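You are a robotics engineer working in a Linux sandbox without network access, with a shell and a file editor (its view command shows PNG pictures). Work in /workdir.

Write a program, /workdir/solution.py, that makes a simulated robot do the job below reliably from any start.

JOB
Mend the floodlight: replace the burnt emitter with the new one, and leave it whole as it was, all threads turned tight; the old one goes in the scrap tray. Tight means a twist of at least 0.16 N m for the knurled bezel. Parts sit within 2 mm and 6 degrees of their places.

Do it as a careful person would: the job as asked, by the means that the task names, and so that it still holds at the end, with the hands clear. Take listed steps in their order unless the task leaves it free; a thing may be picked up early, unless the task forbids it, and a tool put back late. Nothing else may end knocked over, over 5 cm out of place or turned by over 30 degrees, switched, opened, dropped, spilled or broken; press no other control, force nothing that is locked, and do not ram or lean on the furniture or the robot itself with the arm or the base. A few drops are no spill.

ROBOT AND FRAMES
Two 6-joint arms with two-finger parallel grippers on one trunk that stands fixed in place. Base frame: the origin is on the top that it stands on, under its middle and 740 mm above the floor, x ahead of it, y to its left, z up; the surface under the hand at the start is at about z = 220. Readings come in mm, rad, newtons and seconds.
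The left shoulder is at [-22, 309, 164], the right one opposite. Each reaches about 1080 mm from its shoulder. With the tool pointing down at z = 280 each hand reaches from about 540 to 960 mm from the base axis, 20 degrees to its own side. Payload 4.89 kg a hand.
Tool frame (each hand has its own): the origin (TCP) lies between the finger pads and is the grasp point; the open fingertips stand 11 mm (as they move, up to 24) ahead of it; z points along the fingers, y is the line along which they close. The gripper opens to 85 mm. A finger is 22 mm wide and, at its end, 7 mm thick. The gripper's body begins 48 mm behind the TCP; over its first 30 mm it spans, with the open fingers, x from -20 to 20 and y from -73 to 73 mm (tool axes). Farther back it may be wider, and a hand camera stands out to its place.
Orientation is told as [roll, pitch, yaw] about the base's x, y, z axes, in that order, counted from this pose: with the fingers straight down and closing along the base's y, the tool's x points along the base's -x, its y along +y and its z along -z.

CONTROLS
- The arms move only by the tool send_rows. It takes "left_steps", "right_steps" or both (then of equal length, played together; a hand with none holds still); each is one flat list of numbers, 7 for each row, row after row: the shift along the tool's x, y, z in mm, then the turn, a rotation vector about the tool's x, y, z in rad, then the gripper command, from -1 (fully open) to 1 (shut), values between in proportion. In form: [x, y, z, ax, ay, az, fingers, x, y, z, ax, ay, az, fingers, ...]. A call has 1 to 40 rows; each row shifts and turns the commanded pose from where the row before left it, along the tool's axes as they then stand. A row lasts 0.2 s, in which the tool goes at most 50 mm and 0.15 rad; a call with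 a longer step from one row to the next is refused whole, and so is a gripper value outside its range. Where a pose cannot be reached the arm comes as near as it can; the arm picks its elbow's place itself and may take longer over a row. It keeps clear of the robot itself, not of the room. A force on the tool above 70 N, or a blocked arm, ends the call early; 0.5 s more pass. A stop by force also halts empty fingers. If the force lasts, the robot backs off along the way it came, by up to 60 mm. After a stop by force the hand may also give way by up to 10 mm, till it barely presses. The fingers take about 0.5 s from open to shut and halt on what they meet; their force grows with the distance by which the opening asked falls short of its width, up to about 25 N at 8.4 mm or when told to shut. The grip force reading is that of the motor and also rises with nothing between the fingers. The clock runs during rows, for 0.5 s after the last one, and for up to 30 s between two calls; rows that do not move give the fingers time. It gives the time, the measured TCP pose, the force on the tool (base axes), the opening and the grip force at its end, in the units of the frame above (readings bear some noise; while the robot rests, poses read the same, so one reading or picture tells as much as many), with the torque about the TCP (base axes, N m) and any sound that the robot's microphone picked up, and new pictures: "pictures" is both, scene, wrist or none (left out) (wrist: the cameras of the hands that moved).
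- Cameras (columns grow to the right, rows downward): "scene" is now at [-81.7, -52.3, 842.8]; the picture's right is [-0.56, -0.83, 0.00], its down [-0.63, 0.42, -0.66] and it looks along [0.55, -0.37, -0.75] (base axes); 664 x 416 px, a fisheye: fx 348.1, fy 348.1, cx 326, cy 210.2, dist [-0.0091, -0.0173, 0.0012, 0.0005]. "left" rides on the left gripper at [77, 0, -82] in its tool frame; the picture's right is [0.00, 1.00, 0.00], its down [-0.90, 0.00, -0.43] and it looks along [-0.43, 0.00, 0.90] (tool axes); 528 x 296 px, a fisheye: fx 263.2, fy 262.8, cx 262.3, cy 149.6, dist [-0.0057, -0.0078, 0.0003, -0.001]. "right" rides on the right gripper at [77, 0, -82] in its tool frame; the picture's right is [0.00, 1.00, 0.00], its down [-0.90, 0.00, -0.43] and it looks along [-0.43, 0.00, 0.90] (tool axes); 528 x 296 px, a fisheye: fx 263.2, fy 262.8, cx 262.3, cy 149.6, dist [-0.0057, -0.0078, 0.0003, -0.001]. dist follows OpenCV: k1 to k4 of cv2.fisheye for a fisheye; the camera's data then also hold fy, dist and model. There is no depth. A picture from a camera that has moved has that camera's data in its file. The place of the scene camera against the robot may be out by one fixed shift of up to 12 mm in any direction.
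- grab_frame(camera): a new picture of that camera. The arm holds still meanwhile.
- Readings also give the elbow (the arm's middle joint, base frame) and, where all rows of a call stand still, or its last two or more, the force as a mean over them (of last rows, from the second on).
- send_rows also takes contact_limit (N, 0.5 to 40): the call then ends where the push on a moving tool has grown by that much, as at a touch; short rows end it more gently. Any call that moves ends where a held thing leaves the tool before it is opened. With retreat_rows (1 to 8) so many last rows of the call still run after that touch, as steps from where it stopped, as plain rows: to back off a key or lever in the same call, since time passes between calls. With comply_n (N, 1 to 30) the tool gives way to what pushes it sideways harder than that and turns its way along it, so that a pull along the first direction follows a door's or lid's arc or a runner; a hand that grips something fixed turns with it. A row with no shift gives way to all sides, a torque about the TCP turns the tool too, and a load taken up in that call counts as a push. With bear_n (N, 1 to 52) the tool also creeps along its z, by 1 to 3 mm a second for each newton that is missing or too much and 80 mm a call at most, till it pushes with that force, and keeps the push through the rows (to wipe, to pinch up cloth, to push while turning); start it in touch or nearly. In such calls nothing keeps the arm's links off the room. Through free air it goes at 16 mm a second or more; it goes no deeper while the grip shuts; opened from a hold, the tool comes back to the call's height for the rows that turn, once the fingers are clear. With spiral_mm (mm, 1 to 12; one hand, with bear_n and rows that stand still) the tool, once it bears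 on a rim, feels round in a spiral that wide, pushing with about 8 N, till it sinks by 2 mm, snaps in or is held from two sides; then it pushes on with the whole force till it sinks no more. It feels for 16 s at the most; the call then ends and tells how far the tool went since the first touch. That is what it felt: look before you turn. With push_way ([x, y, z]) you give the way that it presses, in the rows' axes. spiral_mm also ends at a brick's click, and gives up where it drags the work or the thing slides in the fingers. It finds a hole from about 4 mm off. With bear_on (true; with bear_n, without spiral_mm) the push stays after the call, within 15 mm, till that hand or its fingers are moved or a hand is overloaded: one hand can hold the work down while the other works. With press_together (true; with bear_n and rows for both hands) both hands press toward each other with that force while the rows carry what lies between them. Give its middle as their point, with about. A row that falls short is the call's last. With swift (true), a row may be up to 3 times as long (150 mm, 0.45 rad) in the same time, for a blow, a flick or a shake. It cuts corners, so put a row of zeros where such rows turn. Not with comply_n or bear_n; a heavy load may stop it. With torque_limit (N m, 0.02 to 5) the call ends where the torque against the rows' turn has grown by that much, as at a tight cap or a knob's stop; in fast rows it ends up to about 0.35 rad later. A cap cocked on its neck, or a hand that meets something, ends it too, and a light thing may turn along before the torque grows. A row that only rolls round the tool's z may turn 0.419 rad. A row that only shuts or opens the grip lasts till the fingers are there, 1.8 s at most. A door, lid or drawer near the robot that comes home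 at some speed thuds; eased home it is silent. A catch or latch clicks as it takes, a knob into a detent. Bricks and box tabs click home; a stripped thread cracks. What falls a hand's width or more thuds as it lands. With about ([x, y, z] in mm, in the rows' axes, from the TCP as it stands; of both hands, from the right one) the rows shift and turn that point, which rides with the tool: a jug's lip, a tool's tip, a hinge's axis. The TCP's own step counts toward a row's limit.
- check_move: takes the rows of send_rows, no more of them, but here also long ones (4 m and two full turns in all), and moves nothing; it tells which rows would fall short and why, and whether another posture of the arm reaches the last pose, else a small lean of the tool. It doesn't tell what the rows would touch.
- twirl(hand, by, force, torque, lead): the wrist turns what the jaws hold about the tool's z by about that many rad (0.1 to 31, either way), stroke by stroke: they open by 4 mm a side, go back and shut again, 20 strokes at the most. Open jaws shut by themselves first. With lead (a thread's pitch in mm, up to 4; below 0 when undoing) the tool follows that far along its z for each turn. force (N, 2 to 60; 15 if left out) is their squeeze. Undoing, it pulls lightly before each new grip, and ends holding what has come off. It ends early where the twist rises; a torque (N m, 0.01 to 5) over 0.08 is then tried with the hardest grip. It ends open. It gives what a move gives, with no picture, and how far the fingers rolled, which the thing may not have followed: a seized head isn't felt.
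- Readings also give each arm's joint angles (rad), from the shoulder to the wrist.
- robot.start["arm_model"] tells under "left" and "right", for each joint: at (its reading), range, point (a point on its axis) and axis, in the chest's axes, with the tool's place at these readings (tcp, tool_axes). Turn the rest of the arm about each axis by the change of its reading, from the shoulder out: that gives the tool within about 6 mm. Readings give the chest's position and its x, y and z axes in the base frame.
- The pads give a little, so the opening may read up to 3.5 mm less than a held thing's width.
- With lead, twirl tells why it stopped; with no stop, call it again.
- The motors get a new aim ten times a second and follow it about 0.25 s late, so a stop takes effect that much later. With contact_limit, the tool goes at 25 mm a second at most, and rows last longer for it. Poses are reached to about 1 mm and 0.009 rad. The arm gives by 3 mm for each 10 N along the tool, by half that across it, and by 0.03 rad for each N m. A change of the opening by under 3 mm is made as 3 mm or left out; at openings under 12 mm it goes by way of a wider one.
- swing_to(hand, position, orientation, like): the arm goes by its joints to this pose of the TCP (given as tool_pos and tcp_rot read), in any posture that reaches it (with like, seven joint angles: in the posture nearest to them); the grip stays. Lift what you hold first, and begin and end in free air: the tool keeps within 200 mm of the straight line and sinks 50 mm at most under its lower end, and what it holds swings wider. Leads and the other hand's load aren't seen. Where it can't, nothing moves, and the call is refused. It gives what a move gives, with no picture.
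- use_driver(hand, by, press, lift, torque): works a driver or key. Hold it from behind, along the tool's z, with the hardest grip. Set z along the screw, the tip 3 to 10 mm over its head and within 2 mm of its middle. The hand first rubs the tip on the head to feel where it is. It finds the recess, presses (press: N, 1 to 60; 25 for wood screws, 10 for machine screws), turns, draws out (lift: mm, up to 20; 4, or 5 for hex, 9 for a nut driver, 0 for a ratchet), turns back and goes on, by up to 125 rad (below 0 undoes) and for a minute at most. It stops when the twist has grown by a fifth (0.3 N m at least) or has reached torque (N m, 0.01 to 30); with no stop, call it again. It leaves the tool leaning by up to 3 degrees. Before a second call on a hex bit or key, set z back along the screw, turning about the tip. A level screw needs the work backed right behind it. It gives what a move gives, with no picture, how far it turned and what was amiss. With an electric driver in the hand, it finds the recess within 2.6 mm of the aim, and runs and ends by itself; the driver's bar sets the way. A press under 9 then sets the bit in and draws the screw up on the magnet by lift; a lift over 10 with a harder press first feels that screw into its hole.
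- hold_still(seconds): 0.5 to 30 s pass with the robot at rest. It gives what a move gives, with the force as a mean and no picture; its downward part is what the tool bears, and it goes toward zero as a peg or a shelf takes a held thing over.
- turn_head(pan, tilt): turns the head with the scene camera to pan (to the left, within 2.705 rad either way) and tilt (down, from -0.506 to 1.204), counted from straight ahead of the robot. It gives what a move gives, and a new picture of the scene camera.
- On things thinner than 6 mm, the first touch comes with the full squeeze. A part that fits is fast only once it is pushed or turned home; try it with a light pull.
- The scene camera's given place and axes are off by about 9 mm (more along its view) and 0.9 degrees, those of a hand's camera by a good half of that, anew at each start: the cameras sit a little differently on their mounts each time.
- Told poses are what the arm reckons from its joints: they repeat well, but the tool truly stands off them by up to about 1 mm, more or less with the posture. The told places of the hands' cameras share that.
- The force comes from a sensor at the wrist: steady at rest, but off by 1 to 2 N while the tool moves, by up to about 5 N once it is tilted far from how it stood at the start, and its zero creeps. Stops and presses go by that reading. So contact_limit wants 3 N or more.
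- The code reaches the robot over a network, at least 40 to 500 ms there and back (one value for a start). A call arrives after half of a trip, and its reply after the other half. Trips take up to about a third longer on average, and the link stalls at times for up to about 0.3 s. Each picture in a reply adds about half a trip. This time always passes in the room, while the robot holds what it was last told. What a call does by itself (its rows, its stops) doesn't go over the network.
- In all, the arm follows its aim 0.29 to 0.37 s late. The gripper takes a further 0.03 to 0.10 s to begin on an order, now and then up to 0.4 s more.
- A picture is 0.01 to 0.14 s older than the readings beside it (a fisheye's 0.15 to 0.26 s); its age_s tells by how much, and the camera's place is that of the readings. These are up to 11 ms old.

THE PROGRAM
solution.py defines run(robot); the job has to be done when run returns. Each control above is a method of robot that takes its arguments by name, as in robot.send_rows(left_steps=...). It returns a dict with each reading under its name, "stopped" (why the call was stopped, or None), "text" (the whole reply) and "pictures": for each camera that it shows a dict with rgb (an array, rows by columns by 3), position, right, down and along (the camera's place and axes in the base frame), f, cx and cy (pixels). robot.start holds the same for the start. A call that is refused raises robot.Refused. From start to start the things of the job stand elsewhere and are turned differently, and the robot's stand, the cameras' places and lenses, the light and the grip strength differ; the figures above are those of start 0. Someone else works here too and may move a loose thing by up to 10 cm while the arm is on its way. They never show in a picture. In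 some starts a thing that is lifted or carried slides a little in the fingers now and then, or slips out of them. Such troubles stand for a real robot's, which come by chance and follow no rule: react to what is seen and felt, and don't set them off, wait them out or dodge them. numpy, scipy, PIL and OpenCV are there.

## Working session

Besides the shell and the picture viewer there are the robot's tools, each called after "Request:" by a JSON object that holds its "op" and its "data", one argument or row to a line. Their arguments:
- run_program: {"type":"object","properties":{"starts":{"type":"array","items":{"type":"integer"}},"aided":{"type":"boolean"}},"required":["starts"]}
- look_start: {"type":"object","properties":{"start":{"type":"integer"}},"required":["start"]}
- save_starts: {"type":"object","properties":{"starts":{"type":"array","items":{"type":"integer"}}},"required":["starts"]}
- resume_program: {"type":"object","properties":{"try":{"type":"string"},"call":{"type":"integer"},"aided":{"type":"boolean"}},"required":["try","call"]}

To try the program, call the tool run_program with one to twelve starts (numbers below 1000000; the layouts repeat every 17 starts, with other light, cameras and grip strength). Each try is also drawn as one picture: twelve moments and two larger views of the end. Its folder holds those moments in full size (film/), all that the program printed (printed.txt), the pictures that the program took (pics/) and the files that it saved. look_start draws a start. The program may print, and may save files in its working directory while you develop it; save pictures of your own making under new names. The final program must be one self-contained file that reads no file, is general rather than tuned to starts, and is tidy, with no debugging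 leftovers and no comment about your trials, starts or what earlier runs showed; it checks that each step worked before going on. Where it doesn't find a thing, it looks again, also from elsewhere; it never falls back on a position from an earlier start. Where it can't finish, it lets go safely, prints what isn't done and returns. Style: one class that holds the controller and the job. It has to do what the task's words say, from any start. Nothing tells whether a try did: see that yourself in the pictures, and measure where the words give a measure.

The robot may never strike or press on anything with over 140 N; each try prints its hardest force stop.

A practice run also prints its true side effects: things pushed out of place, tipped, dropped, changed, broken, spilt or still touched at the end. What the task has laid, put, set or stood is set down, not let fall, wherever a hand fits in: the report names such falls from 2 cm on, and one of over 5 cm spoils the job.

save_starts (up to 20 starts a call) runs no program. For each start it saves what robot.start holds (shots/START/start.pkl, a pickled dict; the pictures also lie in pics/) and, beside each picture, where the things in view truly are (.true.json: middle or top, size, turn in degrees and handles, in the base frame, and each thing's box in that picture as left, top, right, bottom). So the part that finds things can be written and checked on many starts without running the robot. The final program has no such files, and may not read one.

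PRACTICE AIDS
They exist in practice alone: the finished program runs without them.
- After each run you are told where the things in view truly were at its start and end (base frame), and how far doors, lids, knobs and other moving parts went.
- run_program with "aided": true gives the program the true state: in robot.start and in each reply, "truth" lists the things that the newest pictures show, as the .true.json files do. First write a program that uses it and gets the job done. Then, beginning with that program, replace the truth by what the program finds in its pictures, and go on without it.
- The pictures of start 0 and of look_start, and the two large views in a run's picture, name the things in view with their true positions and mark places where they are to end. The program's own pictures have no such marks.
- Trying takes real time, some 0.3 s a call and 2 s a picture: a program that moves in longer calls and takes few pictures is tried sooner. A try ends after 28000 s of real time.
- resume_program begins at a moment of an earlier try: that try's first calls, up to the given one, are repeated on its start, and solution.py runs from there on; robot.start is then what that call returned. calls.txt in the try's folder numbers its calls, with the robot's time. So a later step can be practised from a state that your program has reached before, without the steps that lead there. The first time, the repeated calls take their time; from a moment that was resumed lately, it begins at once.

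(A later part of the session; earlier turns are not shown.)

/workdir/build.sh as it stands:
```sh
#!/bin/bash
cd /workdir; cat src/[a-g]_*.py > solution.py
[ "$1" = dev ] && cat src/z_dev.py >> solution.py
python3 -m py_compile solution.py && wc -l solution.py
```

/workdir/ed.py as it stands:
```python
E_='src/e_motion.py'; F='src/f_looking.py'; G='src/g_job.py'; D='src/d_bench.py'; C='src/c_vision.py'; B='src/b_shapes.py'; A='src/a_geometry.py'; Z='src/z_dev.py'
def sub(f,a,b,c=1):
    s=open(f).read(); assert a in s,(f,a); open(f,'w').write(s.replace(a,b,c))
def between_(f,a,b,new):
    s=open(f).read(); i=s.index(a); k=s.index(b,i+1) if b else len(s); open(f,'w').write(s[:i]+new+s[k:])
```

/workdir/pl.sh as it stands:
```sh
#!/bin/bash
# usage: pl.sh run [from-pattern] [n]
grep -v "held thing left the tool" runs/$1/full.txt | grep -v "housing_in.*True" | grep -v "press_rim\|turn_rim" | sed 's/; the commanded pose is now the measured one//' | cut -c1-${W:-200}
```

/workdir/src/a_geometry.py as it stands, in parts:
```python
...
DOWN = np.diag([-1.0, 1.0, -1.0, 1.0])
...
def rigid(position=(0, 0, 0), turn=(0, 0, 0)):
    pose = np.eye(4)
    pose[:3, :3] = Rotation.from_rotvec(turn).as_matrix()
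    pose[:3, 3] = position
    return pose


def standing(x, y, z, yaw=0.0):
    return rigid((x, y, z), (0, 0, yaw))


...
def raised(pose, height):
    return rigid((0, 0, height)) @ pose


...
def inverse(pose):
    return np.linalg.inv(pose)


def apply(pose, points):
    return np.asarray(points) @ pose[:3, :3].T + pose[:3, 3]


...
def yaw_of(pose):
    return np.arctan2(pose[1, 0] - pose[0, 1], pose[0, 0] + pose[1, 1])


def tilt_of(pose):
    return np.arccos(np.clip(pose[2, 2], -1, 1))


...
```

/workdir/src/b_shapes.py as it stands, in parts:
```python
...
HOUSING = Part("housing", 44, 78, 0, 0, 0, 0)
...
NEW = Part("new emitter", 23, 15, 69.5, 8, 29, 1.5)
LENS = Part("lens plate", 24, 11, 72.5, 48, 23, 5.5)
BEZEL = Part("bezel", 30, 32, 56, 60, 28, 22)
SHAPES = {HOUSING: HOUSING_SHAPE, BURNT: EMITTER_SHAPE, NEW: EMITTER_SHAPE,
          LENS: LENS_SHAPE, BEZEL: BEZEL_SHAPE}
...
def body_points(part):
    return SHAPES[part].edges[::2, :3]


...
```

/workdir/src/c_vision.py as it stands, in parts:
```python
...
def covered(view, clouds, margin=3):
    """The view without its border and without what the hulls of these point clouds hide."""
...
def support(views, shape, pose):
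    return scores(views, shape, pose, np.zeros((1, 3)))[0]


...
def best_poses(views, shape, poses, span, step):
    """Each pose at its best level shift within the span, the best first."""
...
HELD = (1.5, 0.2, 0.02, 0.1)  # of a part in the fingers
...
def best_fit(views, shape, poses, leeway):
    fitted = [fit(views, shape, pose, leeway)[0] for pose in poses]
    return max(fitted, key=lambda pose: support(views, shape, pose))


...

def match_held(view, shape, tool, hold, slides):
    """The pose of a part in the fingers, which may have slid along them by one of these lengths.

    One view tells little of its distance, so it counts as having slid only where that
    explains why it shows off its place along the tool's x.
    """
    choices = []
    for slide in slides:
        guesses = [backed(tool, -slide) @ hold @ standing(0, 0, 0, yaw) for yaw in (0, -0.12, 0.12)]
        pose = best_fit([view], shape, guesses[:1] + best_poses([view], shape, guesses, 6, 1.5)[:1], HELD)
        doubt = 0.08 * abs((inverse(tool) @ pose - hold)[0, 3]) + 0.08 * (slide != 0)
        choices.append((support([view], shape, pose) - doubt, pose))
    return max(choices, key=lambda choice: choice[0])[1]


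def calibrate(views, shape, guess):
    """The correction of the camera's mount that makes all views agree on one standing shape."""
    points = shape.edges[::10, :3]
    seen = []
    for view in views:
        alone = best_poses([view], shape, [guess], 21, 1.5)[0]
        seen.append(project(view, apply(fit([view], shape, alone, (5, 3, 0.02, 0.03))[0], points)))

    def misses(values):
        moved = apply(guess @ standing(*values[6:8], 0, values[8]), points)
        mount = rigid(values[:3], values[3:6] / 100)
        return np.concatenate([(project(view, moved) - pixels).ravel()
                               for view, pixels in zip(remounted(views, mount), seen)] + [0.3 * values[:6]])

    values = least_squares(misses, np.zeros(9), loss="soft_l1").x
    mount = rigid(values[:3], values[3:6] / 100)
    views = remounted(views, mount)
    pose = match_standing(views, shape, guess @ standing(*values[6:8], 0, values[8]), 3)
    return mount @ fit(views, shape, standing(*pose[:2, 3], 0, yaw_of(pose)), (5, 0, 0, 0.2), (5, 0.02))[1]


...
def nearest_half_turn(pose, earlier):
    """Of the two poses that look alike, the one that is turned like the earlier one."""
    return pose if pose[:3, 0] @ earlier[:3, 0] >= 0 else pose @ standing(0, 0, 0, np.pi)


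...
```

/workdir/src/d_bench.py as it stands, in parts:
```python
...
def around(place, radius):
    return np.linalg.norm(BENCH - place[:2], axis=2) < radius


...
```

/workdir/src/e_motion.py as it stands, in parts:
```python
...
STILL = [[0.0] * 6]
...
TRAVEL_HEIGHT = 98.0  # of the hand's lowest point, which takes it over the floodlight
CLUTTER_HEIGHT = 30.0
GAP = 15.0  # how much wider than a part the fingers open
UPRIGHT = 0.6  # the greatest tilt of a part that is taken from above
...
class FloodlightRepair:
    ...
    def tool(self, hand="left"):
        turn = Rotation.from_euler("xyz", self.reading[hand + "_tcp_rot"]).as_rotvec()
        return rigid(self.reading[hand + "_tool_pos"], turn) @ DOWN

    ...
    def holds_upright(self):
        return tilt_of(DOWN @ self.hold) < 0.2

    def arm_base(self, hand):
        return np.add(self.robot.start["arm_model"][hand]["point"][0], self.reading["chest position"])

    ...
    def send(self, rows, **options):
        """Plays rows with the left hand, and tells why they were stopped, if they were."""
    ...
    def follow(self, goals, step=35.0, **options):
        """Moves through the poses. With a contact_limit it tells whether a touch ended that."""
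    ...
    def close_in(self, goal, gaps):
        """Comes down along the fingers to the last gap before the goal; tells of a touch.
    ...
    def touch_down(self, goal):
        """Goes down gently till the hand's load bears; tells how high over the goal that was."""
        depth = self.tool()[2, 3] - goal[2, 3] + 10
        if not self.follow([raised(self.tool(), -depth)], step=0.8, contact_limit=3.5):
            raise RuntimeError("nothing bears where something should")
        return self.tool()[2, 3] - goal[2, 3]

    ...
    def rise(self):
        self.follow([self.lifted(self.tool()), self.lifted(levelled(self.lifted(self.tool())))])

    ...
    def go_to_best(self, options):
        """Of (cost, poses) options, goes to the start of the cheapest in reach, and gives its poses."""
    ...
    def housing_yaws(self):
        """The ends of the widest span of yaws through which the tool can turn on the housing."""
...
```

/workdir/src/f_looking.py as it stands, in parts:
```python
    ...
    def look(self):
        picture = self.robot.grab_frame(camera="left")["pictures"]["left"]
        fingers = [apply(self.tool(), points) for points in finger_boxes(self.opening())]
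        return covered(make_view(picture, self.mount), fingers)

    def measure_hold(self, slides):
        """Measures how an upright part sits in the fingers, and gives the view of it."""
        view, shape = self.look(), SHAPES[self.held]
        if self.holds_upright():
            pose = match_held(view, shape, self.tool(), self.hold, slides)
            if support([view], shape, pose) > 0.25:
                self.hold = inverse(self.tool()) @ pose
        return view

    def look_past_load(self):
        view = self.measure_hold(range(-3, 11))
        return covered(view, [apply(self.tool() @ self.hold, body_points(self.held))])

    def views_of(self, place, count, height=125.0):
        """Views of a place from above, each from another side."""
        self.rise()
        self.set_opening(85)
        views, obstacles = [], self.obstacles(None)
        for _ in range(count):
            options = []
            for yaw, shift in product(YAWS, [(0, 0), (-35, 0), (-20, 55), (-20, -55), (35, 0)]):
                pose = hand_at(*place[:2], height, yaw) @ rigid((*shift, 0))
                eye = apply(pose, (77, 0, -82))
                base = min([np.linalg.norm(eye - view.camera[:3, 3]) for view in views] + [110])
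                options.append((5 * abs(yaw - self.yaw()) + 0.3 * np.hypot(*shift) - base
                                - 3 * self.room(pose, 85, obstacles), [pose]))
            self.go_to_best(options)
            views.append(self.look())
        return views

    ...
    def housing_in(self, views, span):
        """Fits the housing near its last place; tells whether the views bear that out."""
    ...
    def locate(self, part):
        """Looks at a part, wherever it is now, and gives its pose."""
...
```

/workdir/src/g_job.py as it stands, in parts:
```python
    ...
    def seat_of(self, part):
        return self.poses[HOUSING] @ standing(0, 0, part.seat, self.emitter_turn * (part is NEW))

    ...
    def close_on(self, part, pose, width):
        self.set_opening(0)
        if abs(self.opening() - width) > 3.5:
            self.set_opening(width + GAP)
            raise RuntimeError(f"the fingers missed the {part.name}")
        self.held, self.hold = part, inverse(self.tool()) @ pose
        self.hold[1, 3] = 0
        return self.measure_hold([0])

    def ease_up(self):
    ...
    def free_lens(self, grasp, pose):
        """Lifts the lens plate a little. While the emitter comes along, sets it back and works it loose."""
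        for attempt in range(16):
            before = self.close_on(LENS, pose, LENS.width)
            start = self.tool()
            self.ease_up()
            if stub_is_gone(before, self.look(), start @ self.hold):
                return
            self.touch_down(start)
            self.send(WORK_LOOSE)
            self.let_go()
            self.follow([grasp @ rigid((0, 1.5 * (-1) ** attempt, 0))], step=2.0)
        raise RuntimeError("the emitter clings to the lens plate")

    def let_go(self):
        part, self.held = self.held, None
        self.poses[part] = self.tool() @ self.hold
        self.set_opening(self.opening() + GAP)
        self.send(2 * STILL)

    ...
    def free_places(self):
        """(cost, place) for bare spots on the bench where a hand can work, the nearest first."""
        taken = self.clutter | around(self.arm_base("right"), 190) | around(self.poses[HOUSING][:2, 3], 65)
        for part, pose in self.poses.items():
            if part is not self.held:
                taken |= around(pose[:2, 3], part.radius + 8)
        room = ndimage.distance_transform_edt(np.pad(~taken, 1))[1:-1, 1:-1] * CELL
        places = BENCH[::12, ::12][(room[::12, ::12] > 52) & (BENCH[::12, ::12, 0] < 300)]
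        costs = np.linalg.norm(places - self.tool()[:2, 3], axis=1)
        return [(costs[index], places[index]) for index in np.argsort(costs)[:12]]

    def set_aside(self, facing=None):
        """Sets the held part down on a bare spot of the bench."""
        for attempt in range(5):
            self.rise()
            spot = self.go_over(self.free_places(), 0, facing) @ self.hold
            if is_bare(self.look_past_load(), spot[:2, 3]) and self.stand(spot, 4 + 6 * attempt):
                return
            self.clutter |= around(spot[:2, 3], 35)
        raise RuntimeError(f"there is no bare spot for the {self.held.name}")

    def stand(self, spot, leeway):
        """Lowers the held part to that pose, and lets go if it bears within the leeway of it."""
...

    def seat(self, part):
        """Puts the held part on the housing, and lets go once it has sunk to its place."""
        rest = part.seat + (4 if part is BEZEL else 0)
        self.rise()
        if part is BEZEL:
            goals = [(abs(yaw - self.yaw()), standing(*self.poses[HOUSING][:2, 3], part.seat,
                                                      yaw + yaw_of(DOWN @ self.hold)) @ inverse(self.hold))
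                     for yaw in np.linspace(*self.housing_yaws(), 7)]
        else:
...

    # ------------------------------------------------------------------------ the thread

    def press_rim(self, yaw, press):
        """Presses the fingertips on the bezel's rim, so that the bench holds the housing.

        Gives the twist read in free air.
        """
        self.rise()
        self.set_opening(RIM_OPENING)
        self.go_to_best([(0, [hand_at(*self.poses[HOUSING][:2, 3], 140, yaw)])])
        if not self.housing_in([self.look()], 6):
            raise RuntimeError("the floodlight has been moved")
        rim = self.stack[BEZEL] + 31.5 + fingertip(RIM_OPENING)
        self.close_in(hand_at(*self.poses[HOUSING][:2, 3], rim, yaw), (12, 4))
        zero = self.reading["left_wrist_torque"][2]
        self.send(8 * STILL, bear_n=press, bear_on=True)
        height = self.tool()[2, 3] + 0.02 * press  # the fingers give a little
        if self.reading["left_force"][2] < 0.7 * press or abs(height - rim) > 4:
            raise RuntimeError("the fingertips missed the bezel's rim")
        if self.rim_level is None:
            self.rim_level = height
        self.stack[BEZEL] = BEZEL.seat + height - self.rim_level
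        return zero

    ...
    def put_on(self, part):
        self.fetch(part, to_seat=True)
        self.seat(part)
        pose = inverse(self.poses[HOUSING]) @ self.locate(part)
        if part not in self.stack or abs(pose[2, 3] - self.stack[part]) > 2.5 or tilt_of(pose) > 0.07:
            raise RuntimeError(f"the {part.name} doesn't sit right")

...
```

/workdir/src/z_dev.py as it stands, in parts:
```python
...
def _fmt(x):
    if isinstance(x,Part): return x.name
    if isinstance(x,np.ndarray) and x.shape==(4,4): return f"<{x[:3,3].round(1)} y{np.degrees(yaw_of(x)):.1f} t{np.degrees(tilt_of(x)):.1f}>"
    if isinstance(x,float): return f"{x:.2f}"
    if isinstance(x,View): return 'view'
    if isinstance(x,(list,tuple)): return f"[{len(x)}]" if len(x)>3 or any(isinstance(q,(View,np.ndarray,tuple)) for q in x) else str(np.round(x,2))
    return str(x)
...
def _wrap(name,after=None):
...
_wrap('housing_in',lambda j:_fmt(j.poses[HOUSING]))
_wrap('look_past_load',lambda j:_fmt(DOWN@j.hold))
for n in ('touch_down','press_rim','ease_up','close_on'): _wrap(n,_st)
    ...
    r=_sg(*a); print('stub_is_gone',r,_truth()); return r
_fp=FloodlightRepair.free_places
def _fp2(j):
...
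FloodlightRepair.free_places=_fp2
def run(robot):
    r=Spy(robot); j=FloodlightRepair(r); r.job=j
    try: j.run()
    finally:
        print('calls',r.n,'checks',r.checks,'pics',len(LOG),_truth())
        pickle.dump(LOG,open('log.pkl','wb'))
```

```bash
cd /workdir; python3 - <<'E'
from ed import *
between_(C,"def match_held(","def calibrate(",'''def match_held(view, shape, guess):
    """The pose of an upright part in the fingers, which may have slid a little from the guess."""
    guesses = [guess @ standing(0, 0, 0, yaw) for yaw in (0, -0.12, 0.12)]
    return best_fit([view], shape, [guess, best_poses([view], shape, guesses, 6, 1.5)[0]], HELD)


''')
between_(F,"    def measure_hold(","    def views_of(",'''    def look_past_load(self):
        """Measures how an upright part sits across the fingers, and gives the view of what lies beyond it."""
        view, shape = self.look(), SHAPES[self.held]
        if self.holds_upright():
            hold = DOWN @ self.hold
            pose = match_held(view, shape, self.tool() @ DOWN @ standing(*hold[:3, 3], yaw_of(hold)))
            if support([view], shape, pose) > 0.25:
                self.hold = inverse(self.tool()) @ pose
        return covered(view, [apply(self.tool() @ self.hold, body_points(self.held))])

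''')
sub(G,'''        self.hold[1, 3] = 0
        return self.measure_hold([0])
''','''        self.hold[1, 3] = 0
''')
sub(G,'''            before = self.close_on(LENS, pose, LENS.width)
            start = self.tool()
''','''            self.close_on(LENS, pose, LENS.width)
            before, start = self.look(), self.tool()
''')
sub(G,'''        taken = self.clutter | around(self.arm_base("right"), 190) | around(self.poses[HOUSING][:2, 3], 65)
''','''        taken = self.clutter | around(self.poses[HOUSING][:2, 3], 65) | around(np.zeros(2), 80)
        taken |= around(self.arm_base("left"), 230) | around(self.arm_base("right"), 190)
''')
sub(G,"self.stand(spot, 4 + 6 * attempt)","self.stand(spot, 8 + 5 * attempt)")
between_(G,"    def seat(self","    # ------------------------------------------------------------------------ the thread",'''    def gauge(self, mouth):
        """Feels how far the held part reaches down, by a touch on the housing beside its way in.

        mouth is the tool's pose where the part would begin to go on. The camera alone can't tell
        a slide along the fingers from one across them.
        """
        aside = (self.poses[HOUSING] if self.held is NEW else mouth)[:3, 1]
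        beside, start = rigid(8 * aside) @ mouth, self.tool()
        if not self.follow([raised(beside, 22), raised(beside, 10)], step=5.0, contact_limit=5):
            self.touch_down(beside)
        self.hold[2, 3] += self.tool()[2, 3] - beside[2, 3]
        self.follow([raised(self.tool(), 10), start], step=8.0)

    def hover(self, part):
        """Takes the held part high over the housing, a little to one side, and gives its pose on the seat."""
        self.rise()
        if part is BEZEL:
            goals = [(abs(yaw - self.yaw()), standing(*self.poses[HOUSING][:2, 3], part.seat,
                                                      yaw + yaw_of(DOWN @ self.hold)) @ inverse(self.hold))
                     for yaw in np.linspace(*self.housing_yaws(), 7)]
        else:
            goals = [(turn, self.seat_of(part) @ standing(0, 0, 0, turn) @ inverse(self.hold))
                     for turn in (0, np.pi)]
        height = HOVER_HEIGHT - part.seat
        return self.go_to_best([(cost, [raised(goal, height) @ rigid((-40, 0, 0)), raised(goal, height), goal])
                                for cost, goal in goals])[-1] @ self.hold

    def aim(self, target, height):
        """The tool's pose that has the held part at that height over the housing, turned about as the target."""
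        housing = self.poses[HOUSING]
        if self.held is BEZEL:
            return standing(*housing[:2, 3], height, yaw_of(self.tool() @ self.hold)) @ inverse(self.hold)
        return raised(nearest_half_turn(housing, target), height) @ inverse(self.hold)

    def seat(self, part):
        """Puts the held part on the housing, and lets go once it has sunk to its place."""
        rest, mouth = part.seat + (4 if part is BEZEL else 0), MOUTHS[part]
        target = self.hover(part)
        views = [self.look_past_load()]
        if not self.housing_in(views, 12):
            raise RuntimeError("the housing has been moved")
        for nudge in [(0, 0), (0, 0), (0.8, 0), (-0.8, 0), (0, 0.8), (0, -0.8)]:
            self.follow([self.aim(target, HOVER_HEIGHT)])
            self.gauge(self.aim(target, mouth))
            if not self.housing_in(views + [self.look_past_load()], 0):
                raise RuntimeError("the housing has been moved")
            goal = self.aim(target, rest) @ rigid((*nudge, 0))
            if not self.close_in(goal, mouth - rest + np.array([16, 9, 3])) and self.touch_down(goal) < 2.5:
                self.let_go()
                self.stack[part] = rest
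                return
            self.follow([raised(goal, mouth - rest + 12)], step=4.0)
        raise RuntimeError(f"the {part.name} doesn't go on")

''')
sub(G,'''        pose = inverse(self.poses[HOUSING]) @ self.locate(part)
        if part not in self.stack or abs(pose[2, 3] - self.stack[part]) > 2.5 or tilt_of(pose) > 0.07:
''','''        height, pose = self.stack[part], self.locate(part)
        if np.linalg.norm((pose - raised(self.poses[HOUSING], height))[:3, 3]) > 1.8 or tilt_of(pose) > 0.03:
''')
sub(E_,'''CLUTTER_HEIGHT = 30.0
''','''HOVER_HEIGHT = 110.0  # of a part's underside before it goes on the housing
MOUTHS = {NEW: 78.0, LENS: 84.5, BEZEL: 83.5}  # where a part bears that misses its way in
CLUTTER_HEIGHT = 30.0
''')
sub(G,'''        self.send(8 * STILL, bear_n=press, bear_on=True)
''','''        self.send(8 * STILL, bear_n=press, bear_on=True)
        give = 0.25 * (self.reading["left_force"] @ self.tool()[:3, :2])  # or the housing would creep
        self.send([[*give, 0, 0, 0, 0]] + 2 * STILL, bear_n=press, bear_on=True)
''')
between_(Z,"_fp=Flood","def run(robot):","")
sub(Z,"_wrap('look_past_load'","_wrap('gauge',lambda j:_fmt(DOWN@j.hold))\n_wrap('look_past_load'")
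E
./build.sh dev
```

```text
1441 solution.py
```

Request:
{"op": "run_program", "data": {
  "starts": [7,12,14,15],
  "aided": true
}}

```text
start 7: the program ran to its end; ended at 774 s after 394 calls; force stops 0; side effects: none; picture: runs/051_start7/film.png
truly, at the start (base frame, mm): floodlight housing middle [67.0, 105.0, 39.0], turned -113.0 degrees; emitter middle [144.0, -114.0, 12.0], turned -169.0 degrees; lens plate middle [67.0, 105.0, 78.0], turned -113.0 degrees; knurled bezel middle [67.0, 105.0, 72.0], turned -113.0 degrees; flood scrap top [172.0, -241.0, 4.0], turned 157.0 degrees; leaflet middle [487.0, 290.0, 133.0], turned -90.0 degrees; leaflet middle [451.0, -149.0, 133.0], turned -92.0 degrees; blue balun carton middle [208.0, 290.0, 8.0], turned -86.0 degrees; brown mailer right lid wing middle [280.0, 508.0, 2.0], turned to 0.0 degrees (shut 90.0, open 0.0)
truly, at the end (base frame, mm): floodlight housing middle [73.0, 97.0, 39.0], turned -116.0 degrees; emitter middle [73.0, 97.0, 76.0], turned -115.0 degrees; lens plate middle [73.0, 97.0, 77.0], turned -115.0 degrees; knurled bezel middle [73.0, 97.0, 71.0], turned 137.0 degrees; burnt emitter middle [176.0, -241.0, 12.0], turned -110.0 degrees; flood scrap top [172.0, -241.0, 4.0], turned 157.0 degrees; ribbed block middle [138.0, -30.0, 8.0], turned -90.0 degrees; white keypad middle [28.0, -105.0, 8.0], turned -89.0 degrees; blue balun carton middle [208.0, 290.0, 8.0], turned -86.0 degrees; ribbed block middle [192.0, -106.0, 8.0], turned -99.0 degrees; brown mailer right inner wall middle [102.0, 415.0, 2.0], turned to 0.0 degrees (shut 90.0, open 0.0); scrap tray middle [172.0, -241.0, 14.0], turned 157.0 degrees; brown mailer right outer wall middle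 [102.0, 488.0, 2.0], turned to -0.0 degrees (shut 90.0, open 0.0)
truly, parts that move: brown mailer right lid wing turns from 90 (shut) to 0 (open) degrees: 0 at the start, 0 to 0 on the way, 0 at the end; brown mailer right inner wall turns from 90 (shut) to 0 (open) degrees: 0 at the start, 0 to 0 on the way, 0 at the end; brown mailer right wall top turns from 90 (shut) to 0 (open) degrees: 0 at the start, 0 to 0 on the way, 0 at the end; brown mailer right outer wall turns from 90 (shut) to 0 (open) degrees: -0 at the start, -0 to -0 on the way, -0 at the end; brown mailer right front ear turns from 90 (shut) to 0 (open) degrees: -0 at the start, -0 to -0 on the way, -0 at the end; brown mailer right back ear turns from 90 (shut) to 0 (open) degrees: 0 at the start, 0 to 0 on the way, 0 at the end
The bezel took 0.35 N m.
The floodlight is mended.
calls 394 checks 79 pics 69 flo[73,97,39]-115/0 knu[73,97,71]139/0 len[73,97,77]-115/0 bur[176,-241,12]-110/0 emi[72,97,76]-115/0

start 12: the program ran to its end; ended at 815 s after 483 calls; force stops 0; side effects: none; picture: runs/051_start12/film.png
truly, at the start (base frame, mm): floodlight housing middle [167.0, -182.0, 39.0], turned -168.0 degrees; emitter middle [145.0, -69.0, 13.0], turned -57.0 degrees; lens plate middle [167.0, -182.0, 78.0], turned -168.0 degrees; knurled bezel middle [167.0, -182.0, 72.0], turned -168.0 degrees; burnt emitter middle [167.0, -182.0, 77.0], turned -168.0 degrees; flood scrap top [251.0, -368.0, 4.0], turned -90.0 degrees; leaflet middle [475.0, -175.0, 133.0], turned -88.0 degrees; ribbed block middle [248.0, -30.0, 8.0], turned -90.0 degrees; ribbed block middle [131.0, -23.0, 8.0], turned -101.0 degrees; scrap tray middle [251.0, -368.0, 14.0], turned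 -90.0 degrees; leaflet middle [487.0, 290.0, 133.0], turned -90.0 degrees; top tool cabinet drawer middle [251.0, -900.0, 132.0], slid to 0.0 (shut 0.0, open 375.0)
truly, at the end (base frame, mm): floodlight housing middle [173.0, -193.0, 39.0], turned -171.0 degrees; emitter middle [173.0, -192.0, 76.0], turned -171.0 degrees; lens plate middle [172.0, -192.0, 77.0], turned -171.0 degrees; knurled bezel middle [173.0, -193.0, 71.0], turned 99.0 degrees; burnt emitter middle [253.0, -368.0, 12.0], turned -147.0 degrees; flood scrap top [251.0, -368.0, 4.0], turned -90.0 degrees; white keypad middle [28.0, -105.0, 8.0], turned -89.0 degrees; ribbed block middle [131.0, -23.0, 8.0], turned -100.0 degrees; ribbed block middle [248.0, -30.0, 8.0], turned -90.0 degrees; scrap tray middle [251.0, -368.0, 14.0], turned -90.0 degrees; leaflet middle [475.0, -175.0, 133.0], turned -88.0 degrees
truly, parts that move: top tool cabinet drawer slides from 0 (shut) to 375 (open) mm: 0 at the start, 0 to 0 on the way, 0 at the end
The bezel took 0.46 N m.
The floodlight is mended.
calls 483 checks 94 pics 85 flo[173,-193,39]-170/0 knu[173,-193,71]103/0 len[172,-193,77]-171/0 bur[253,-368,12]-147/0 emi[173,-192,76]-170/0

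start 14: the program ran to its end; ended at 726 s after 428 calls; force stops 0; side effects: none; picture: runs/051_start14/film.png
truly, at the start (base frame, mm): floodlight housing middle [199.0, -193.0, 39.0], turned -71.0 degrees; emitter middle [168.0, -101.0, 8.0], turned -15.0 degrees; lens plate middle [199.0, -193.0, 78.0], turned -71.0 degrees; knurled bezel middle [199.0, -193.0, 72.0], turned -71.0 degrees; burnt emitter middle [199.0, -193.0, 77.0], turned -71.0 degrees; flood scrap top [268.0, -406.0, 4.0], turned -61.0 degrees; leaflet middle [467.0, -206.0, 133.0], turned -91.0 degrees; ribbed block middle [248.0, -30.0, 8.0], turned -90.0 degrees; leaflet middle [487.0, 290.0, 133.0], turned -90.0 degrees; top tool cabinet drawer middle [251.0, -900.0, 132.0], slid to 0.0 (shut 0.0, open 375.0)
truly, at the end (base frame, mm): floodlight housing middle [196.0, -201.0, 39.0], turned -74.0 degrees; emitter middle [196.0, -200.0, 76.0], turned -74.0 degrees; lens plate middle [196.0, -200.0, 77.0], turned -74.0 degrees; knurled bezel middle [196.0, -201.0, 71.0], turned -157.0 degrees; burnt emitter middle [270.0, -404.0, 12.0], turned -73.0 degrees; flood scrap top [268.0, -406.0, 4.0], turned -61.0 degrees; ribbed block middle [248.0, -30.0, 8.0], turned -90.0 degrees; ribbed block middle [138.0, -30.0, 8.0], turned -90.0 degrees; white keypad middle [28.0, -105.0, 8.0], turned -89.0 degrees; leaflet middle [467.0, -206.0, 133.0], turned -91.0 degrees; scrap tray middle [268.0, -406.0, 14.0], turned -61.0 degrees
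truly, parts that move: top tool cabinet drawer slides from 0 (shut) to 375 (open) mm: 0 at the start, 0 to 0 on the way, 0 at the end
The bezel took 0.34 N m.
The floodlight is mended.
calls 428 checks 79 pics 77 flo[196,-200,39]-74/0 knu[196,-200,71]-155/0 len[196,-200,77]-74/0 bur[270,-404,12]-73/0 emi[196,-200,76]-74/0

start 15: the program ran to its end; ended at 779 s after 390 calls; force stops 0; side effects: none; picture: runs/051_start15/film.png
truly, at the start (base frame, mm): floodlight housing middle [160.0, -122.0, 39.0], turned -24.0 degrees; emitter middle [142.0, 34.0, 12.0], turned -179.0 degrees; lens plate middle [160.0, -122.0, 78.0], turned -24.0 degrees; knurled bezel middle [160.0, -122.0, 72.0], turned -24.0 degrees; burnt emitter middle [160.0, -122.0, 77.0], turned -24.0 degrees; flood scrap top [225.0, -304.0, 4.0], turned -65.0 degrees; leaflet middle [477.0, -233.0, 133.0], turned -90.0 degrees; ribbed block middle [248.0, -30.0, 8.0], turned -90.0 degrees; ribbed block middle [138.0, -21.0, 8.0], turned -57.0 degrees; leaflet middle [487.0, 290.0, 133.0], turned -90.0 degrees; scrap tray middle [225.0, -304.0, 14.0], turned -65.0 degrees
truly, at the end (base frame, mm): floodlight housing middle [152.0, -123.0, 39.0], turned -26.0 degrees; emitter middle [152.0, -123.0, 76.0], turned -28.0 degrees; lens plate middle [152.0, -123.0, 77.0], turned -28.0 degrees; knurled bezel middle [152.0, -123.0, 71.0], turned -109.0 degrees; burnt emitter middle [225.0, -303.0, 12.0], turned -23.0 degrees; flood scrap top [225.0, -304.0, 4.0], turned -65.0 degrees; ribbed block middle [138.0, -22.0, 8.0], turned -57.0 degrees; white keypad middle [28.0, -105.0, 8.0], turned -89.0 degrees; ribbed block middle [248.0, -30.0, 8.0], turned -90.0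 degrees; scrap tray middle [225.0, -304.0, 14.0], turned -65.0 degrees; leaflet middle [477.0, -233.0, 133.0], turned -90.0 degrees
truly, parts that move: brown mailer right inner wall turns from 90 (shut) to 0 (open) degrees: 0 at the start, 0 to 0 on the way, 0 at the end; brown mailer right wall top turns from 90 (shut) to 0 (open) degrees: 0 at the start, 0 to 0 on the way, 0 at the end; brown mailer right outer wall turns from 90 (shut) to 0 (open) degrees: -0 at the start, -0 to -0 on the way, -0 at the end; brown mailer right back ear turns from 90 (shut) to 0 (open) degrees: 0 at the start, 0 to 0 on the way, 0 at the end
The bezel took 0.38 N m.
The floodlight is mended.
calls 390 checks 79 pics 69 flo[152,-123,39]-26/0 knu[152,-123,71]-108/0 len[152,-123,77]-28/0 bur[225,-303,12]-23/0 emi[152,-123,76]-28/0
```

```bash
cd /workdir; cp -r src src_v51; for s in 7 12 14 15; do W=150 ./pl.sh 051_start$s | sed -n '/scrap()/,$p' | grep "gauge\|touch_down\|look_past\|seat(" | cut -d' ' -f2-; echo; done; grep "housing_in(\[1\], 6)\|press_rim\|turn_rim" runs/051_start12/full.txt | cut -d' ' -f4- | cut -c1-120
```

```text
p44 435s look_past_load() -> view <[  1.5   0.3 -29.4] y-18.3 t0.6>
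p44 444s touch_down(<[ 60.3 101.7 107.4] y-159.7 t179.4>) -> 0.17 [ 60.9 101.7 107.6] F[-0.4, -0.1, 1.0] T0.01 w8.2
p44 447s gauge(<[ 67.8  99.  107.4] y-159.7 t179.4>) -> None <[  1.5   0.3 -29.6] y-18.3 t0.6>
p45 447s look_past_load() -> view <[  1.3   0.3 -29.6] y-18.3 t0.2>
p45 457s touch_down(<[67.9 99.  99.1] y70.6 t179.8>) -> -0.28 [68.2 98.6 98.8] F[-0.1, 0.2, 0.6] T-0.01 w8.2
p45 460s seat(new emitter) -> None 
p51 503s look_past_load() -> view <[  0.7   0.6 -23. ] y162.6 t0.4>
p51 512s touch_down(<[ 75.8  97.9 107.5] y-155.0 t179.6>) -> -0.01 [ 75.6  98.4 107.5] F[0.0, 0.2, 1.7] T0.01 w48.0
p51 514s gauge(<[ 67.8  98.1 107.5] y-155.0 t179.6>) -> None <[  0.7   0.6 -23. ] y162.6 t0.4>
p52 514s look_past_load() -> view <[  0.6   0.2 -23. ] y162.5 t0.3>
p52 526s touch_down(<[68.3 97.9 95.5] y-101.4 t179.7>) -> 0.03 [68.4 98.  95.5] F[-1.1, -0.9, 1.5] T0.0 w48.0
p52 528s seat(lens plate) -> None 
p58 571s look_past_load() -> view <[  0.6   0.1 -28.6] y41.5 t0.4>
p58 580s touch_down(<[ 76.  100.9 112. ] y86.7 t179.6>) -> -0.14 [ 75.7 101.2 111.9] F[0.2, 0.3, 0.9] T0.03 w60.1
p58 582s gauge(<[ 68.4  98.4 112.1] y86.7 t179.6>) -> None <[  0.6   0.1 -28.5] y41.5 t0.4>
p59 582s look_past_load() -> view <[  0.7   0.1 -28.3] y41.5 t0.4>
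p59 596s touch_down(<[68.4 98.3 88.3] y30.7 t179.6>) -> 0.96 [68.7 98.5 89.3] F[-0.9, 0.7, 0.5] T0.02 w60.1
p59 599s seat(bezel) -> None 

p60 502s look_past_load() -> view <[ -2.1   2.2 -29.5] y14.8 t0.9>
p60 510s touch_down(<[ 169.8 -193.9  107.5] y48.5 t179.1>) -> 1.42 [ 169.3 -193.3  108.9] F[-0.2, -0.2, 1.1] T0.02 w8.1
p60 513s gauge(<[ 167.9 -186.2  107.5] y48.5 t179.1>) -> None <[ -2.1   2.2 -30.9] y14.8 t0.9>
p61 513s look_past_load() -> view <[ -1.1   1.4 -30.9] y14.3 t0.4>
p61 522s touch_down(<[ 168.9 -187.4  100.4] y165.3 t179.6>) -> -0.82 [ 168.3 -186.9   99.6] F[-0.5, -0.3, 1.4] T0.0 w8.1
p61 525s seat(new emitter) -> None 
p67 563s look_past_load() -> view <[  1.7  -1.  -22.4] y-134.1 t1.6>
p67 571s touch_down(<[ 173.1 -180.2  107. ] y29.5 t178.4>) -> 0.80 [ 173.  -180.1  107.8] F[-0.3, 0.0, 1.0] T0.01 w47.6
p67 574s gauge(<[ 168.8 -187.   106.9] y29.5 t178.4>) -> None <[  1.7  -1.  -23.2] y-134.1 t1.6>
p68 574s look_past_load() -> view <[  2.5  -1.1 -23.2] y-133.8 t1.5>
p68 584s touch_down(<[ 168.2 -186.3   95.7] y5.1 t178.5>) -> 0.12 [ 168.1 -186.8   95.8] F[-0.4, -0.3, 1.2] T0.0 w47.6
p68 586s seat(lens plate) -> None 
p74 624s look_past_load() -> view <[  0.6   0.3 -28.4] y-68.4 t1.0>
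p74 633s touch_down(<[ 177.3 -186.7  111.9] y-69.6 t179.0>) -> -0.50 [ 177.9 -186.5  111.4] F[0.5, 0.0, 2.0] T0.02 w59.9
p74 635s gauge(<[ 169.7 -189.2  111.9] y-69.6 t179.0>) -> None <[  0.6   0.3 -27.9] y-68.4 t1.0>
p75 635s look_past_load() -> view <[  0.3   0.2 -27.9] y-68.6 t0.8>
p75 648s touch_down(<[ 170.  -189.2   87.9] y-54.6 t179.2>) -> 0.91 [ 169.9 -189.    88.8] F[-0.6, -0.4, 0.7] T0.01 w59.6
p75 650s seat(bezel) -> None 

p52 426s look_past_load() -> view <[  1.1  -0.5 -33.6] y56.7 t0.2>
p52 434s touch_down(<[ 205.5 -196.2  111.5] y58.2 t179.8>) -> 0.15 [ 205.3 -196.5  111.7] F[-0.1, -0.6, 0.8] T-0.02 w8.1
p52 436s gauge(<[ 197.9 -198.6  111.5] y58.2 t179.8>) -> None <[  1.1  -0.5 -33.7] y56.7 t0.2>
p53 436s look_past_load() -> view <[  0.8  -0.2 -33.7] y57.1 t0.2>
p53 446s touch_down(<[ 197.5 -198.7  103.2] y71.5 t179.8>) -> -0.40 [ 197.  -198.6  102.8] F[-0.6, -0.2, 0.5] T0.0 w8.1
p53 448s seat(new emitter) -> None 
p59 485s look_past_load() -> view <[ -0.3   1.6 -23.1] y120.9 t0.6>
p59 492s touch_down(<[ 194.8 -205.4  107.6] y102.3 t179.4>) -> 0.23 [ 194.8 -205.1  107.8] F[-0.1, -0.3, 0.5] T-0.02 w47.5
p59 495s gauge(<[ 196.7 -197.6  107.6] y102.3 t179.4>) -> None <[ -0.3   1.6 -23.3] y120.9 t0.6>
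p60 495s look_past_load() -> view <[ -0.2   1.7 -23.4] y120.9 t0.5>
p60 505s touch_down(<[ 196.7 -197.5   95.9] y85.7 t179.5>) -> -0.15 [ 196.9 -197.5   95.8] F[-0.7, -0.9, 0.5] T-0.03 w47.5
p60 507s seat(lens plate) -> None 
p66 542s look_past_load() -> view <[ -0.   -0.5 -28.2] y-155.5 t0.4>
p66 550s touch_down(<[ 193.7 -190.8  111.7] y118.5 t179.6>) -> 0.12 [ 193.4 -191.1  111.8] F[-0.1, -1.0, 0.5] T0.01 w59.1
p66 553s gauge(<[ 196.7 -198.2  111.7] y118.5 t179.6>) -> None <[ -0.   -0.5 -28.3] y-155.5 t0.4>
p67 553s look_past_load() -> view <[ -0.4  -0.8 -28.3] y-155.5 t0.6>
p67 566s touch_down(<[ 196.9 -197.9   88.3] y127.7 t179.4>) -> 0.59 [ 196.2 -198.1   88.9] F[-0.5, -1.1, 0.7] T-0.03 w59.1
p67 568s seat(bezel) -> None 

p44 439s look_past_load() -> view <[ -4.   -0.  -29.2] y-27.5 t0.1>
p44 448s touch_down(<[ 154.5 -130.4  107.2] y-171.4 t179.9>) -> 0.41 [ 154.6 -130.6  107.6] F[0.2, 0.0, 0.3] T0.01 w7.9
p44 450s gauge(<[ 157.6 -123.   107.2] y-171.4 t179.9>) -> None <[ -4.   -0.  -29.6] y-27.5 t0.1>
p45 450s look_past_load() -> view <[ -3.8  -0.  -29.6] y-26.9 t0.2>
p45 461s touch_down(<[ 157.3 -123.2   99.1] y78.7 t179.8>) -> -0.41 [ 157.5 -123.2   98.7] F[0.2, 0.3, 0.2] T0.0 w7.9
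p45 464s seat(new emitter) -> None 
p51 509s look_past_load() -> view <[ -0.4  -1.1 -23.6] y-47.3 t0.5>
p51 518s touch_down(<[ 157.2 -131.7  108.2] y-96.5 t179.5>) -> 1.14 [ 157.4 -131.5  109.3] F[0.3, 0.1, 0.6] T0.01 w47.5
p51 520s gauge(<[ 153.9 -124.4  108.1] y-96.5 t179.5>) -> None <[ -0.4  -1.1 -24.8] y-47.3 t0.5>
p52 520s look_past_load() -> view <[  0.4  -0.3 -24.7] y-47.3 t0.7>
p52 532s touch_down(<[ 154.  -123.4   97.3] y64.1 t179.3>) -> 0.15 [ 154.2 -123.7   97.4] F[0.2, 0.2, 0.8] T0.02 w47.5
p52 534s seat(lens plate) -> None 
p58 580s look_past_load() -> view <[  0.2  -1.5 -28.3] y171.6 t0.5>
p58 589s touch_down(<[ 162.7 -120.4  111.9] y-120.3 t179.5>) -> -0.26 [ 162.6 -120.6  111.6] F[0.3, 0.1, 0.6] T0.0 w60.0
p58 591s gauge(<[ 155.1 -122.9  111.8] y-120.3 t179.5>) -> None <[  0.2  -1.5 -28.1] y171.6 t0.5>
p59 591s look_past_load() -> view <[  0.2  -1.4 -28.1] y164.8 t0.2>
p59 605s touch_down(<[ 155.  -122.9   88.1] y-179.3 t179.8>) -> 0.51 [ 154.7 -122.7   88.6] F[-0.5, 0.1, -0.1] T0.01 w60.0
p59 608s seat(bezel) -> None 

housing_in([1], 6) -> True <[ 167.3 -182.8    0. ] y-167.2 t0.0>
press_rim(-3.70, 45) -> 0.01 [ 167.7 -183.4  108.2] F[-0.6, 3.7, 44.5] T0.02 w46.5
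turn_rim(-0.80, 0.06, 45) -> False [ 168.9 -182.6  108.4] F[1.6, 5.3, 44.3] T-0.07 w46.8 rise 0.19 yaw -2.91
housing_in([1], 6) -> True <[ 167. -183.    0.] y-166.9 t0.0>
press_rim(-3.70, 28) -> 0.01 [ 167.1 -183.6  108.8] F[-2.5, 2.6, 27.2] T0.02 w44.8
turn_rim(-4.90, 0.26, 28) -> False [ 165.9 -183.5  109.9] F[-2.3, 2.9, 28.2] T-0.04 w44.8 rise 1.43 yaw 1.19
housing_in([1], 6) -> True <[ 167.1 -184.1    0. ] y-166.3 t0.0>
press_rim(-3.70, 28) -> 0.03 [ 166.9 -184.5  110. ] F[0.3, 1.1, 27.6] T0.02 w44.8
turn_rim(-4.90, 0.26, 28) -> False [ 166.6 -184.1  111.1] F[-1.2, 3.0, 27.5] T-0.03 w44.8 rise 2.63 yaw 1.20
housing_in([1], 6) -> True <[ 167.5 -184.9    0. ] y-166.0 t0.0>
press_rim(-3.70, 28) -> 0.01 [ 167.8 -185.3  111.3] F[-2.8, 3.6, 27.5] T-0.01 w44.5
turn_rim(-4.90, 0.26, 28) -> False [ 165.8 -186.2  112.5] F[-4.6, 0.3, 26.6] T-0.05 w45.1 rise 3.93 yaw 1.19
housing_in([1], 6) -> True <[ 167.4 -186.1    0. ] y-165.6 t0.0>
press_rim(-3.70, 28) -> 0.01 [ 166.9 -186.7  112.3] F[0.0, 0.8, 27.3] T0.03 w44.5
turn_rim(-4.90, 0.26, 28) -> True [ 166.9 -184.9  113.6] F[0.4, -0.2, 2.0] T0.0 w42.8 rise 4.60 yaw -0.18
housing_in([1], 6) -> True <[ 169.5 -188.5    0. ] y-167.2 t0.0>
press_rim(1.20, 28) -> 0.00 [ 170.4 -188.9  112.7] F[-0.7, 1.5, 27.0] T-0.04 w45.1
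turn_rim(4.90, 0.15, 28) -> False [ 171.5 -187.3  111.6] F[0.7, 3.5, 26.2] T0.03 w45.1 rise 2.99 yaw -3.70
housing_in([1], 6) -> True <[ 170.3 -189.2    0. ] y-167.8 t0.0>
press_rim(1.20, 28) -> 0.00 [ 170.3 -190.2  112.2] F[0.0, 2.9, 27.8] T0.01 w44.5
turn_rim(4.90, 0.15, 28) -> False [ 172.9 -190.1  110.8] F[5.1, 1.7, 27.2] T0.03 w44.8 rise 2.49 yaw -3.70
housing_in([1], 6) -> True <[ 171.4 -191.     0. ] y-169.0 t0.0>
press_rim(1.20, 28) -> 0.02 [ 172.  -191.2  111.1] F[-2.1, -0.2, 27.2] T0.05 w44.5
turn_rim(4.90, 0.15, 28) -> False [ 172.1 -190.5  109.8] F[-3.0, 2.4, 27.9] T0.04 w44.5 rise 1.39 yaw -3.70
housing_in([1], 6) -> True <[ 171.8 -191.9    0. ] y-169.7 t0.0>
press_rim(1.20, 28) -> 0.01 [ 172.  -192.1  109.8] F[-1.4, -0.5, 25.3] T0.04 w44.0
turn_rim(4.90, 0.15, 28) -> False [ 173.7 -191.7  108.6] F[2.7, 2.6, 26.8] T0.03 w44.5 rise 0.09 yaw -3.70
housing_in([1], 6) -> True <[ 172.9 -192.9    0. ] y-170.4 t0.0>
press_rim(1.20, 28) -> 0.01 [ 172.9 -193.2  108.7] F[-1.5, 1.6, 26.9] T0.03 w44.5
turn_rim(4.90, 0.15, 28) -> True [ 172.4 -193.1  108.9] F[1.2, -0.1, 3.0] T-0.02 w42.3 rise -0.07 yaw 0.25
housing_in([1], 6) -> True <[ 173.7 -193.     0. ] y-170.8 t0.0>
press_rim(1.20, 28) -> 0.01 [ 174.7 -193.7  108.2] F[-1.4, 1.0, 27.2] T-0.03 w44.0
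turn_rim(0.05, 0.03, 28) -> False [ 175.1 -193.9  108.2] F[-1.5, -0.6, 27.0] T0.3 w44.0 rise -0.35 yaw 1.16
turn_rim(0.02, 0.03, 28) -> False [ 174.7 -193.7  108.2] F[-1.6, -0.6, 27.0] T0.2 w44.0 rise -0.35 yaw 1.14
turn_rim(0.02, 0.03, 28) -> False [ 174.6 -193.7  108.2] F[-1.4, -1.1, 28.8] T0.47 w44.5 rise -0.36 yaw 1.12
```

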